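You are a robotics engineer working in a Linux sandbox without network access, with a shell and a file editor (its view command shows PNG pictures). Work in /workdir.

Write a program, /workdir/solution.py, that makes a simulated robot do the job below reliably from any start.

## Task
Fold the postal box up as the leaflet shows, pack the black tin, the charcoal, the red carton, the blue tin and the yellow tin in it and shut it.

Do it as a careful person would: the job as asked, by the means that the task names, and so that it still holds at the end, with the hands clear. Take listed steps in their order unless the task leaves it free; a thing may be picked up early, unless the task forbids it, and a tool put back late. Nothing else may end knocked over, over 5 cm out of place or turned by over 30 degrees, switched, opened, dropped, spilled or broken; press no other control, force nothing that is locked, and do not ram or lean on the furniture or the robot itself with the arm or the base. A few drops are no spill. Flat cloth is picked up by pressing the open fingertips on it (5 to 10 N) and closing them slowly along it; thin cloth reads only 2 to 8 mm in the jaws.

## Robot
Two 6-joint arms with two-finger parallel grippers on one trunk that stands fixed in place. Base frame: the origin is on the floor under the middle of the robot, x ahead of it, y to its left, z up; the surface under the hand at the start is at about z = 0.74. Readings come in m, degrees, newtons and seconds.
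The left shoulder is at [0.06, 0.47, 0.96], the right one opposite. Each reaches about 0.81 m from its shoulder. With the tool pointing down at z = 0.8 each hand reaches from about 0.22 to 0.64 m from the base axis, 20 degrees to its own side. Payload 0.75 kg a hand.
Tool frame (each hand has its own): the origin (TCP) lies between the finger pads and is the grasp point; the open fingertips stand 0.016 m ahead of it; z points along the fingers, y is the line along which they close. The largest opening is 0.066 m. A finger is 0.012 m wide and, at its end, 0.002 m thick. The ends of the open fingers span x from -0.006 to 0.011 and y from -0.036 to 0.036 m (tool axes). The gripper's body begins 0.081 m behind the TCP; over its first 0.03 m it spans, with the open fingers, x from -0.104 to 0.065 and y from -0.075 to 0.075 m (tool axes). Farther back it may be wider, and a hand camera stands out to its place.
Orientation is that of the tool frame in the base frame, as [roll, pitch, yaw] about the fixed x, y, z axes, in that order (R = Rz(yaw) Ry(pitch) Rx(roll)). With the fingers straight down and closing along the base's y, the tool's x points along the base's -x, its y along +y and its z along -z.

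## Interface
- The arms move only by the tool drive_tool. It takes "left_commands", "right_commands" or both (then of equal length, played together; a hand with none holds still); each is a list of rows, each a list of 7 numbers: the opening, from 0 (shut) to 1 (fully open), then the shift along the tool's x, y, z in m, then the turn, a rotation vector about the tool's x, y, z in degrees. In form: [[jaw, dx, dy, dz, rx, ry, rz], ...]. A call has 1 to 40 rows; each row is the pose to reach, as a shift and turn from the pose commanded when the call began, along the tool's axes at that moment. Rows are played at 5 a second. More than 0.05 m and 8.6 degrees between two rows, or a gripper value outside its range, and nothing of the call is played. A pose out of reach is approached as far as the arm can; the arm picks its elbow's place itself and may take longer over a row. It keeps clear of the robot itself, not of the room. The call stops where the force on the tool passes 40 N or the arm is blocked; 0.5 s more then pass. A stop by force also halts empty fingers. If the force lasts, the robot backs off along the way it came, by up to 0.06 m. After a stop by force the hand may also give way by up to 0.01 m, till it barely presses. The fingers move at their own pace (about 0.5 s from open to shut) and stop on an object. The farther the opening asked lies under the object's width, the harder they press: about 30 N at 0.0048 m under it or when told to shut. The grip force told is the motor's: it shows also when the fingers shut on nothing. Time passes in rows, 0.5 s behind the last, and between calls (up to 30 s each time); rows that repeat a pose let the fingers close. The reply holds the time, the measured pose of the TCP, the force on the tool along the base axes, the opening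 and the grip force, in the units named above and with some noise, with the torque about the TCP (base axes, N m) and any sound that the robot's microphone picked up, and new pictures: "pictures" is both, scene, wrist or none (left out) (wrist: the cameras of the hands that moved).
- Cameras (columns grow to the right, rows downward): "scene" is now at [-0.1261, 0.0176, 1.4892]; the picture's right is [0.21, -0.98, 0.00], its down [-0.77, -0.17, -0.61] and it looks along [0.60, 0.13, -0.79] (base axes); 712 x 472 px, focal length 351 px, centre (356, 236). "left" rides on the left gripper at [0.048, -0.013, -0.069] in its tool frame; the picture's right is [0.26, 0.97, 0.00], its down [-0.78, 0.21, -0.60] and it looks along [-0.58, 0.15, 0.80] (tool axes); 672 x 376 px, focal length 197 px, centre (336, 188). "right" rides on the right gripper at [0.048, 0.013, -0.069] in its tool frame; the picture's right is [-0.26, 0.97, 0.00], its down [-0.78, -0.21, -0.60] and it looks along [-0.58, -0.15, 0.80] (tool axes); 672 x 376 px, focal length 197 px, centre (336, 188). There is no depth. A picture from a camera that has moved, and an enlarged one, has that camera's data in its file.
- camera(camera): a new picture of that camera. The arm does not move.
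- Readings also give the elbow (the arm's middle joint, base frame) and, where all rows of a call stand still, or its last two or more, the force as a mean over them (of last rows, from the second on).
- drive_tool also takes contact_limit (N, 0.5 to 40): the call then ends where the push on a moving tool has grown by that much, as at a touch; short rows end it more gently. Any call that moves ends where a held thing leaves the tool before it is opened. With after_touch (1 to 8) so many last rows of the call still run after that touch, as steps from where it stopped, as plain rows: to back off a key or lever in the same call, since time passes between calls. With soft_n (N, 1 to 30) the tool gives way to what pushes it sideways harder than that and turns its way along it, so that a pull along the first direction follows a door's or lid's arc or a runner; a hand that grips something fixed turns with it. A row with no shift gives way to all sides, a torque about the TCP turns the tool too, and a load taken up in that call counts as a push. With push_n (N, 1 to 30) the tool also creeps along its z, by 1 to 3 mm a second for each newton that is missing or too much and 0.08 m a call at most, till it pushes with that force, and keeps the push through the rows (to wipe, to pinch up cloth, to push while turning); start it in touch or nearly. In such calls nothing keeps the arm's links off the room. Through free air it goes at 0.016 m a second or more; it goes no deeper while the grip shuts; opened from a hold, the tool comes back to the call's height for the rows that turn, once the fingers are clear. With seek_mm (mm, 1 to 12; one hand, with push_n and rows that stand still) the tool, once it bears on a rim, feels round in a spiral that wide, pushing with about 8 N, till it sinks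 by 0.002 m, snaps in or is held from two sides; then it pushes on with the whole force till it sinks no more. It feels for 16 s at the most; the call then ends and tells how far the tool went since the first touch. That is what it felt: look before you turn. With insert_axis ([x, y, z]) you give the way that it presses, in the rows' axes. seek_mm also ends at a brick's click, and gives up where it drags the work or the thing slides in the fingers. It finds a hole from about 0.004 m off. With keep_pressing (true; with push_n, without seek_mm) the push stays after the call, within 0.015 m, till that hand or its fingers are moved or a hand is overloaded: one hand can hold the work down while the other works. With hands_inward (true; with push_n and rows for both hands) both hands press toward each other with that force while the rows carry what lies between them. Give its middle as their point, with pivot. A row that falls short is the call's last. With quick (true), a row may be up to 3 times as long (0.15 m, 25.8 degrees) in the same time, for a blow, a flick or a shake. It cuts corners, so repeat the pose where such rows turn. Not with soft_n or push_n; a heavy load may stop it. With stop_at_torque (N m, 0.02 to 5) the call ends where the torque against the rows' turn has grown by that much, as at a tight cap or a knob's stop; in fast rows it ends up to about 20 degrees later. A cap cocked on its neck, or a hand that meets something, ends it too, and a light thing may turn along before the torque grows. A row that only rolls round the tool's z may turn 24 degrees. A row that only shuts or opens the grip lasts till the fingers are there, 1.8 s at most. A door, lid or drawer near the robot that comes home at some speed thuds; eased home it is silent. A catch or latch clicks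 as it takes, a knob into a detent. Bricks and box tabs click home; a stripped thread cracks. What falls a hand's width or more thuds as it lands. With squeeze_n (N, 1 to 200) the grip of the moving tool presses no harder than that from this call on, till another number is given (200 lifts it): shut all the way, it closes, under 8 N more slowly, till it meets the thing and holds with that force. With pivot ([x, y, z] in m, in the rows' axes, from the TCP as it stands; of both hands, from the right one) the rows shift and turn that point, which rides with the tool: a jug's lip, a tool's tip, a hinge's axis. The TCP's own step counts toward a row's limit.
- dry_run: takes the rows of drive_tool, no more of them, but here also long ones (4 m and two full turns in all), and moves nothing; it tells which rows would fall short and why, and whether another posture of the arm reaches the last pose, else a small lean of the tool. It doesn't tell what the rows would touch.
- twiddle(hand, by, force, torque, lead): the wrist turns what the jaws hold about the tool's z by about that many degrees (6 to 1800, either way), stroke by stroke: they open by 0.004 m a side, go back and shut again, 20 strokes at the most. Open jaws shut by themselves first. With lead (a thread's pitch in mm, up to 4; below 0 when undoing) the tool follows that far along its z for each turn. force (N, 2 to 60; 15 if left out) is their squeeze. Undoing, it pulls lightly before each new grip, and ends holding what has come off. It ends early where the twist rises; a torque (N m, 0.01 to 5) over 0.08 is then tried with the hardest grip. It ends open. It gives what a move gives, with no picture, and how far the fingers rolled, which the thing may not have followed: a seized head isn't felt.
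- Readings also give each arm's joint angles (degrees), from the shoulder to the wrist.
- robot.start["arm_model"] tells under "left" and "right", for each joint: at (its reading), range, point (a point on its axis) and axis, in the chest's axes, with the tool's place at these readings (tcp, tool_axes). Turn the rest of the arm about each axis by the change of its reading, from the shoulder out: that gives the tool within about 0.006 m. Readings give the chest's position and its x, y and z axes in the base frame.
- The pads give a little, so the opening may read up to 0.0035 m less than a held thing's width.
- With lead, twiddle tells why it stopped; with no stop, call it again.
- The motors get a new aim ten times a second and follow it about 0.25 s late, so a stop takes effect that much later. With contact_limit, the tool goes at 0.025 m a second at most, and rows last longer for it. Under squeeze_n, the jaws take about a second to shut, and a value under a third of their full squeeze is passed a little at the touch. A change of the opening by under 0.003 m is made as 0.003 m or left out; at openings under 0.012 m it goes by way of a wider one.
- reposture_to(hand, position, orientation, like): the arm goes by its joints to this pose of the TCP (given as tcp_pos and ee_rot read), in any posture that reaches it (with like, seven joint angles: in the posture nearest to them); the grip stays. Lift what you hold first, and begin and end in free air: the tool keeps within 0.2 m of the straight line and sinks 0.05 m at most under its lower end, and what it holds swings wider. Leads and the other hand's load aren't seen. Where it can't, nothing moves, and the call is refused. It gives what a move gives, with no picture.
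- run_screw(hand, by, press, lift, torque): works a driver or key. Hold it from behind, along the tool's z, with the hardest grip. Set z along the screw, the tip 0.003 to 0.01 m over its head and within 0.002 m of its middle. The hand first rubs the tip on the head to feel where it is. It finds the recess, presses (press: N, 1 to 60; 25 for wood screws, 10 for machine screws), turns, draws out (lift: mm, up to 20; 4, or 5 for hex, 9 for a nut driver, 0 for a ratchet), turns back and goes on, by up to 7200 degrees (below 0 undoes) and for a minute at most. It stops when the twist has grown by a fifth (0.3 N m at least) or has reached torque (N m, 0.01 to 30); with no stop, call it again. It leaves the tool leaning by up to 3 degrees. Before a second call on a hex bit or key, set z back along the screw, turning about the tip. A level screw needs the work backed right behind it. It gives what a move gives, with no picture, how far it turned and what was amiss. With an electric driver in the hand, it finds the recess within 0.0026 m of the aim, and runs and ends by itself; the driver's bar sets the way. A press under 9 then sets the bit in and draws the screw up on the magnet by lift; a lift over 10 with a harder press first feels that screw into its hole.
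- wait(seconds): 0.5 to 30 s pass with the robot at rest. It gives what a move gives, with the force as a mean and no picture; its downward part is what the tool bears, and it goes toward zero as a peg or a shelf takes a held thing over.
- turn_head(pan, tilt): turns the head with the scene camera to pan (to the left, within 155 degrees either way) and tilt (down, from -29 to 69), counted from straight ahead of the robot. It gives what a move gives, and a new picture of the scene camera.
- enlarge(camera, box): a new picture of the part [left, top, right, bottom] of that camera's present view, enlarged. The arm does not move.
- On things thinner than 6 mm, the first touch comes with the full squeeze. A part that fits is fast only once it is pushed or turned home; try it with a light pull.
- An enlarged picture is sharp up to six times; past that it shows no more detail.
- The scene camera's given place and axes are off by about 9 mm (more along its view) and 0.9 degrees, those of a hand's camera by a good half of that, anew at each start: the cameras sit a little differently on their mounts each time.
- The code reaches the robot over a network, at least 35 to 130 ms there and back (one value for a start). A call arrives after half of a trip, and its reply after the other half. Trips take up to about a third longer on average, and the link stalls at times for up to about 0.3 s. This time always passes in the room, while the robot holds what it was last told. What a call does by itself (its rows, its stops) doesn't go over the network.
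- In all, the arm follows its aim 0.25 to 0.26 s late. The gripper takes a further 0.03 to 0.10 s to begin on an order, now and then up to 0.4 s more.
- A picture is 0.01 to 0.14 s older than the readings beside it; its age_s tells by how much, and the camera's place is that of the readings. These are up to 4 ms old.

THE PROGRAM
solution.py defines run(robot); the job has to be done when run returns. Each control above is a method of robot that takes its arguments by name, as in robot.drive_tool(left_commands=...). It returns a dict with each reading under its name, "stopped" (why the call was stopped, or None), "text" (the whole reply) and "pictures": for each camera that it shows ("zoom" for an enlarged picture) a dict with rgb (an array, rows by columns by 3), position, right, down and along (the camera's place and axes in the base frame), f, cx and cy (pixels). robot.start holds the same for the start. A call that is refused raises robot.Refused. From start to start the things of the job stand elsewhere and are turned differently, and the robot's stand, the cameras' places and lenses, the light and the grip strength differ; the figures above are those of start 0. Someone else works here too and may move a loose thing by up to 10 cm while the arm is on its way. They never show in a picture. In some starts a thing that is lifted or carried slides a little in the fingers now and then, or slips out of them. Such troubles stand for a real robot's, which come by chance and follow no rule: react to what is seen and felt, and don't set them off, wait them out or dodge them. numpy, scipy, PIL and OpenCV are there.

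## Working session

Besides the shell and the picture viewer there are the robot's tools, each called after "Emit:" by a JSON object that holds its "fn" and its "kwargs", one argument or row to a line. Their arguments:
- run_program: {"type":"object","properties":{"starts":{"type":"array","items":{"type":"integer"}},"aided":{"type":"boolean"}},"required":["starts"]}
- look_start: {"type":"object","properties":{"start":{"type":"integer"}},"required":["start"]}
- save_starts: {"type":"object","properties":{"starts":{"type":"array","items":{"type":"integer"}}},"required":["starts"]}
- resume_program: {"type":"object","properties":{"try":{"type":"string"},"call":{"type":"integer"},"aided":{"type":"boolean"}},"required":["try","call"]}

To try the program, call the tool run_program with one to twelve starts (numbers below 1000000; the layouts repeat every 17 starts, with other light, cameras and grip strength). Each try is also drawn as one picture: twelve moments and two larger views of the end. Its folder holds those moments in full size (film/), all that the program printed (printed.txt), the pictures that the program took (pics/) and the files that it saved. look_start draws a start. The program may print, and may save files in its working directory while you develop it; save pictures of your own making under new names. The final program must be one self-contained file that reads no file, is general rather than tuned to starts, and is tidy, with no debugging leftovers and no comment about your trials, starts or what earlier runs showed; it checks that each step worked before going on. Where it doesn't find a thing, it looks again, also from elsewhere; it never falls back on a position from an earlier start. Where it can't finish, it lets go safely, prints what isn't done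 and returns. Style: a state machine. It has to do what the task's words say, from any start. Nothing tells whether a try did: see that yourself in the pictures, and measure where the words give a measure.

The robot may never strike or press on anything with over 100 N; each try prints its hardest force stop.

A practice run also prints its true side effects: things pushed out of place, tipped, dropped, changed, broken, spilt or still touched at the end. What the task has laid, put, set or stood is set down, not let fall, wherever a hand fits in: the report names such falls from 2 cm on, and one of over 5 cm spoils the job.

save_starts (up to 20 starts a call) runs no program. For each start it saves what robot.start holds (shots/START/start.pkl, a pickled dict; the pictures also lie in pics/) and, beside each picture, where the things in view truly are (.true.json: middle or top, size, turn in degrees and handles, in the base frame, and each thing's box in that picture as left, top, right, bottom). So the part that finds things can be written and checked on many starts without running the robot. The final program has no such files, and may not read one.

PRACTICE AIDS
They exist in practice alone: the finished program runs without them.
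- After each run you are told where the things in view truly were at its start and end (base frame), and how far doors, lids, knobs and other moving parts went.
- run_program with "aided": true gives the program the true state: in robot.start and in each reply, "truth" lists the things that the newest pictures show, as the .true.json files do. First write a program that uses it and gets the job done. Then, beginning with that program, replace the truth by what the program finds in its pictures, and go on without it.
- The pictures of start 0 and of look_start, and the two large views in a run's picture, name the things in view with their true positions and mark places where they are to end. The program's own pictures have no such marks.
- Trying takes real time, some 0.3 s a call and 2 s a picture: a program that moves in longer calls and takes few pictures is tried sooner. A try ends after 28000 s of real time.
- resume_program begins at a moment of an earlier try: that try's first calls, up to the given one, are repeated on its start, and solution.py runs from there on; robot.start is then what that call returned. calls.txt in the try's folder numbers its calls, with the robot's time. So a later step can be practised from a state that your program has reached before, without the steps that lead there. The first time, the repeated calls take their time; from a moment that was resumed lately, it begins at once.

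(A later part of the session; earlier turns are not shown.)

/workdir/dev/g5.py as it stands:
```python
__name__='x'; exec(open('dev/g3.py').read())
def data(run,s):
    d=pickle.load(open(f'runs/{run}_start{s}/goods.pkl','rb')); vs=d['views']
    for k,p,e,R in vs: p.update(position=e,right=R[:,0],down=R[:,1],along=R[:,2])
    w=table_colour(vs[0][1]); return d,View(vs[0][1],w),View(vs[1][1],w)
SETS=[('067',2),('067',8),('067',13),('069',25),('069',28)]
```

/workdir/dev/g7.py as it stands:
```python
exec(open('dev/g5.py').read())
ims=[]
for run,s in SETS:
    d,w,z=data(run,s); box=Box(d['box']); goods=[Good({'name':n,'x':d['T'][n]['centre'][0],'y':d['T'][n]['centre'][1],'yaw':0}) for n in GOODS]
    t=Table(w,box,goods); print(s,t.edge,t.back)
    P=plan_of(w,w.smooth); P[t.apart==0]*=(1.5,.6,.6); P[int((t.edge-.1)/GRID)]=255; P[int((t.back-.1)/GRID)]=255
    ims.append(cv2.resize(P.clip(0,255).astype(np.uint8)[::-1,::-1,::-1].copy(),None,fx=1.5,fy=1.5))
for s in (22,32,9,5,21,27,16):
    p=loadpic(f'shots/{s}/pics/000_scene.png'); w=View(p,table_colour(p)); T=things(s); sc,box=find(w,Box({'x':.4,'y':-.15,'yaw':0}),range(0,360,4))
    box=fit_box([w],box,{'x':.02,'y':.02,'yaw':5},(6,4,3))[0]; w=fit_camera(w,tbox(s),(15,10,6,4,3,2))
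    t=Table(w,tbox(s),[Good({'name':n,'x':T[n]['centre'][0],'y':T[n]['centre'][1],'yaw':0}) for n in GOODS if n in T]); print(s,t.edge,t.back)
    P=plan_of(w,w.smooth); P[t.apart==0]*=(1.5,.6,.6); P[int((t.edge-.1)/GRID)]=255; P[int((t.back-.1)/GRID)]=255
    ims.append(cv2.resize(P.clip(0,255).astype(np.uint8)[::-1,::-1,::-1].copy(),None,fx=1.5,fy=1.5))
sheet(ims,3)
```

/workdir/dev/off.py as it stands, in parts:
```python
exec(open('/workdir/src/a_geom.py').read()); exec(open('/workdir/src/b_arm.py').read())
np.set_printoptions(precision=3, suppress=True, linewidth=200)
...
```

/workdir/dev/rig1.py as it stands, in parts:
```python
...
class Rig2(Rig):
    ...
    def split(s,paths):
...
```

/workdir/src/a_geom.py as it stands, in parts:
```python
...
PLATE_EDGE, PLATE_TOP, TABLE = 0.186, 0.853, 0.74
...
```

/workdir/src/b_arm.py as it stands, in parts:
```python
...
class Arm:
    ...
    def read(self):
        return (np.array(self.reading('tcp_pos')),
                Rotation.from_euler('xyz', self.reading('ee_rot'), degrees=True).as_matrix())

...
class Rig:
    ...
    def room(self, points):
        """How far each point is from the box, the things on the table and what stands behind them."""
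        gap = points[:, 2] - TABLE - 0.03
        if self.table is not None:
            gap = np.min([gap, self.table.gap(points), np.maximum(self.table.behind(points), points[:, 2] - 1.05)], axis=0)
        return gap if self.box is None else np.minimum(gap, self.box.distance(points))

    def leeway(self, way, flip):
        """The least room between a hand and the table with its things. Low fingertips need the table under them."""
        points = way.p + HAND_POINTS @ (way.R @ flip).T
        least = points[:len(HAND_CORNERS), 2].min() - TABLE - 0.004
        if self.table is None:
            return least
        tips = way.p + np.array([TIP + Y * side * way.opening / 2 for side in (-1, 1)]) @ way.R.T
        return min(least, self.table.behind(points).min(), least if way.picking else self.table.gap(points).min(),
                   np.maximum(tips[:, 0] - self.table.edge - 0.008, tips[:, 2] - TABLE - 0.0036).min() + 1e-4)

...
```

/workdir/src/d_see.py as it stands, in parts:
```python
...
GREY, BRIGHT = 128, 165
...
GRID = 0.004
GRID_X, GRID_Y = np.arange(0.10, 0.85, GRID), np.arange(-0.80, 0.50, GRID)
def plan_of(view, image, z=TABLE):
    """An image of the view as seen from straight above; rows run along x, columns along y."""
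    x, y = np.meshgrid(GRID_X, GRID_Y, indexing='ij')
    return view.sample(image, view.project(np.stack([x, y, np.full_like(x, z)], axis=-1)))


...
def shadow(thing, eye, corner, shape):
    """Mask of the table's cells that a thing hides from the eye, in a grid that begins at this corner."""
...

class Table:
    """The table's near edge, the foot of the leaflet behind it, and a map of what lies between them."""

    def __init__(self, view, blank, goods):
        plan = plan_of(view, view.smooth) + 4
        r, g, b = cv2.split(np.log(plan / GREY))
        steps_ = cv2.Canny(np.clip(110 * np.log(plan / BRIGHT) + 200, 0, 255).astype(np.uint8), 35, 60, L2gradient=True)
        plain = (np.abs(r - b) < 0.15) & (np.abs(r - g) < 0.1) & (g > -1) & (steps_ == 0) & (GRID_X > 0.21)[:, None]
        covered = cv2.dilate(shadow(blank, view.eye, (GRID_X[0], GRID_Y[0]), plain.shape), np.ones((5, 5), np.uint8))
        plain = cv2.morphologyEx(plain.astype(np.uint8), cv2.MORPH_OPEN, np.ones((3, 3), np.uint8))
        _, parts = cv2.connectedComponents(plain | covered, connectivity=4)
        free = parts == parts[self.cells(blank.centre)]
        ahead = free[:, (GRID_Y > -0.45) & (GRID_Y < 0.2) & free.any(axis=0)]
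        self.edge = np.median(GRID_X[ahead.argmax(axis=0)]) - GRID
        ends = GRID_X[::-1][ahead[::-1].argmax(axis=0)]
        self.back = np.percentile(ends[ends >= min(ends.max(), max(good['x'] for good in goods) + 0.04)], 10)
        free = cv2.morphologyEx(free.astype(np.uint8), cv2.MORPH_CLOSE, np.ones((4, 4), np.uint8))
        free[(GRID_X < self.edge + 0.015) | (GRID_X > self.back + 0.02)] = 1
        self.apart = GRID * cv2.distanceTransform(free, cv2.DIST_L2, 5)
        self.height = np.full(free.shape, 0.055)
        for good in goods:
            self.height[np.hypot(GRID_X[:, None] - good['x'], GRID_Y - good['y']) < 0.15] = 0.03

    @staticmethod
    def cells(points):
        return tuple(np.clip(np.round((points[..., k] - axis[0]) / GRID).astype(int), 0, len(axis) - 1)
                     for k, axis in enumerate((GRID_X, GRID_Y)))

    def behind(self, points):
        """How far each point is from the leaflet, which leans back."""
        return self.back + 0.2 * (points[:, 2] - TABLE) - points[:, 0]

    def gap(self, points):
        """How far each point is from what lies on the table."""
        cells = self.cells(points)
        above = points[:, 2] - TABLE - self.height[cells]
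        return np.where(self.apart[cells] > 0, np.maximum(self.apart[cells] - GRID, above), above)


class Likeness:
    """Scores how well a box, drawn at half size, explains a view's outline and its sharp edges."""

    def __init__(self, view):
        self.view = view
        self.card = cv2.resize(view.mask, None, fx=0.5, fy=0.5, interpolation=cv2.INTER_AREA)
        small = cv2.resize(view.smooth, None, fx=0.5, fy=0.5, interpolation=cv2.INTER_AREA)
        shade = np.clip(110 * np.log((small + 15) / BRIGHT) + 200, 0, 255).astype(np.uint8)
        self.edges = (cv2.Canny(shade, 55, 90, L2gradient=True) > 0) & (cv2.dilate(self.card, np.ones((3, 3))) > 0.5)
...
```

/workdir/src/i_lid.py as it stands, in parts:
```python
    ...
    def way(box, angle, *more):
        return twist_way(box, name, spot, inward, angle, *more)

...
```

View /tmp/a.png

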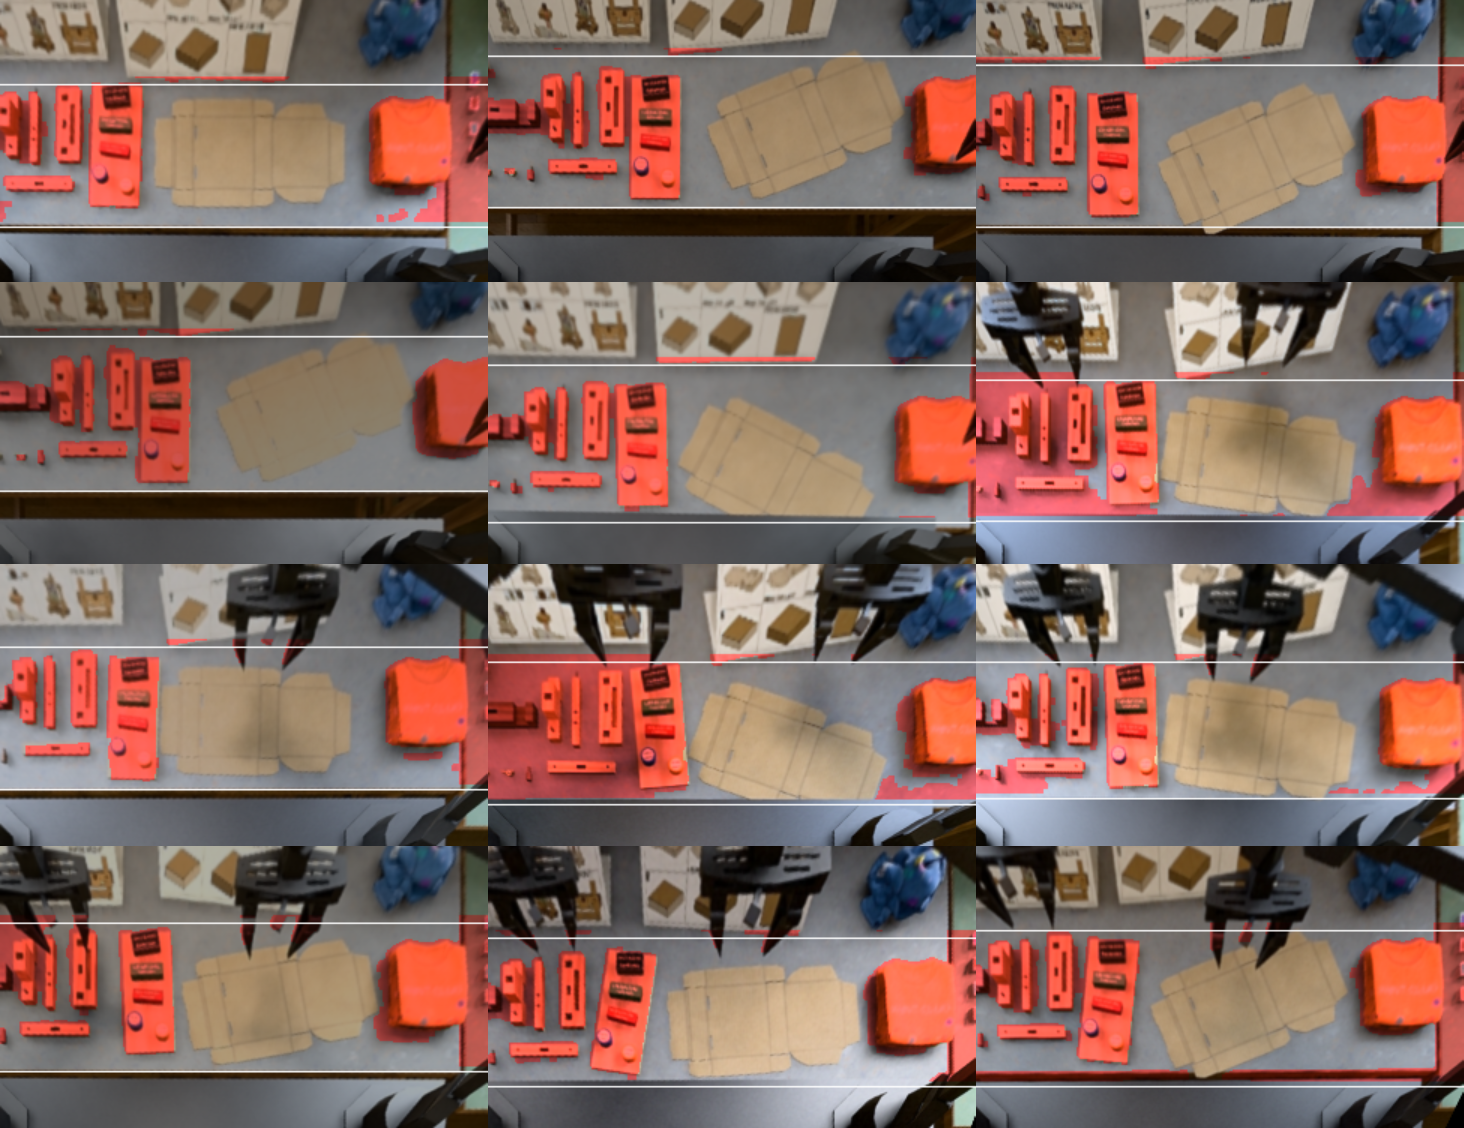

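```bash
cd /workdir && python3 - <<'E'
p='src/d_see.py'; s=open(p).read()
old=s[s.index("class Table:"):s.index("class Likeness:")]
new='''class Table:
    """The table's near edge and a map of how high the things on it may stand, made while the blank is flat."""

    LOW, HIGH, LEAFLET_SLOPE, PLATE_HIDES = 0.03, 0.055, 5, 0.244

    def __init__(self, view, blank, goods):
        plan = plan_of(view, view.smooth) + 4
        r, g, b = cv2.split(np.log(plan / GREY))
        borders = cv2.Canny(np.clip(110 * np.log(plan / BRIGHT) + 200, 0, 255).astype(np.uint8), 35, 60, L2gradient=True)
        plain = (-0.35 < r - b) & (r - b < 0.21) & (np.abs(r - g) < 0.13) & (g > -1) & (borders == 0)
        plain = cv2.morphologyEx(plain.astype(np.uint8), cv2.MORPH_OPEN, np.ones((3, 3), np.uint8))
        plain |= cv2.dilate(shadow(blank, view.eye, (GRID_X[0], GRID_Y[0]), plain.shape), np.ones((5, 5), np.uint8))
        plain[GRID_X < self.PLATE_HIDES] = 0
        _, parts = cv2.connectedComponents(plain, connectivity=4)
        free = (parts == parts[self.cells(blank.centre)]).astype(np.uint8)
        ahead = free[:, (GRID_Y > -0.45) & (GRID_Y < 0.2) & free.any(axis=0)]
        self.edge = np.median(GRID_X[ahead.argmax(axis=0)]) - GRID
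        free = cv2.morphologyEx(free, cv2.MORPH_CLOSE, np.ones((3, 3), np.uint8), iterations=2)
        free[GRID_X < self.edge + 0.015] = 1
        self.apart, depth = (GRID * cv2.distanceTransform(m, cv2.DIST_L2, 5) for m in (free, 1 - free))
        self.height = np.full(free.shape, self.HIGH)
        for good in goods:
            self.height[np.hypot(GRID_X[:, None] - good['x'], GRID_Y - good['y']) < 0.15] = self.LOW
        behind = GRID_X > max(good['x'] for good in goods) + 0.055
        self.height[behind] = np.clip(self.LEAFLET_SLOPE * depth[behind], self.HIGH, 0.31)

    @staticmethod
    def cells(points):
        return tuple(np.clip(np.round((points[..., k] - axis[0]) / GRID).astype(int), 0, len(axis) - 1)
                     for k, axis in enumerate((GRID_X, GRID_Y)))

    def gap(self, points, picking=False):
        """How far each point is from what stands on the table; for picking, the goods' board is left out."""
        apart, height = self.apart[self.cells(points)], self.height[self.cells(points)]
        above = np.where(picking & (height == self.LOW), 1.0, points[:, 2] - TABLE - height)
        return np.where(apart > 0, np.maximum(apart - GRID / 2, above), above)


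'''
s=s.replace(old,new); open(p,'w').write(s)
p='src/b_arm.py'; s=open(p).read()
s=s.replace("            gap = np.min([gap, self.table.gap(points), np.maximum(self.table.behind(points), points[:, 2] - 1.05)], axis=0)\n","            gap = np.minimum(gap, self.table.gap(points))\n")
s=s.replace("min(least, self.table.behind(points).min(), least if way.picking else self.table.gap(points).min(),","min(least, self.table.gap(points, way.picking).min(),")
s=s.replace("tips[:, 2] - TABLE - 0.0036).min() + 1e-4)","tips[:, 2] - TABLE - 0.0035).min())")
open(p,'w').write(s)
E
sed -i 's/print(s,t.edge,t.back)/print(s,t.edge)/; s/P\[int((t.back-.1)\/GRID)\]=255/P[t.height>.06]*=(.4,1.5,1)/' dev/g7.py; python3 dev/g7.py | tr '\n' ' '
```

```text
2 0.24400000000000013 8 0.29200000000000015 13 0.24400000000000013 25 0.29200000000000015 28 0.24000000000000013 22 0.24000000000000013 32 0.2480000000000001 9 0.24000000000000013 5 0.24000000000000013 21 0.2480000000000001 27 0.24000000000000013 16 0.24400000000000013 
```

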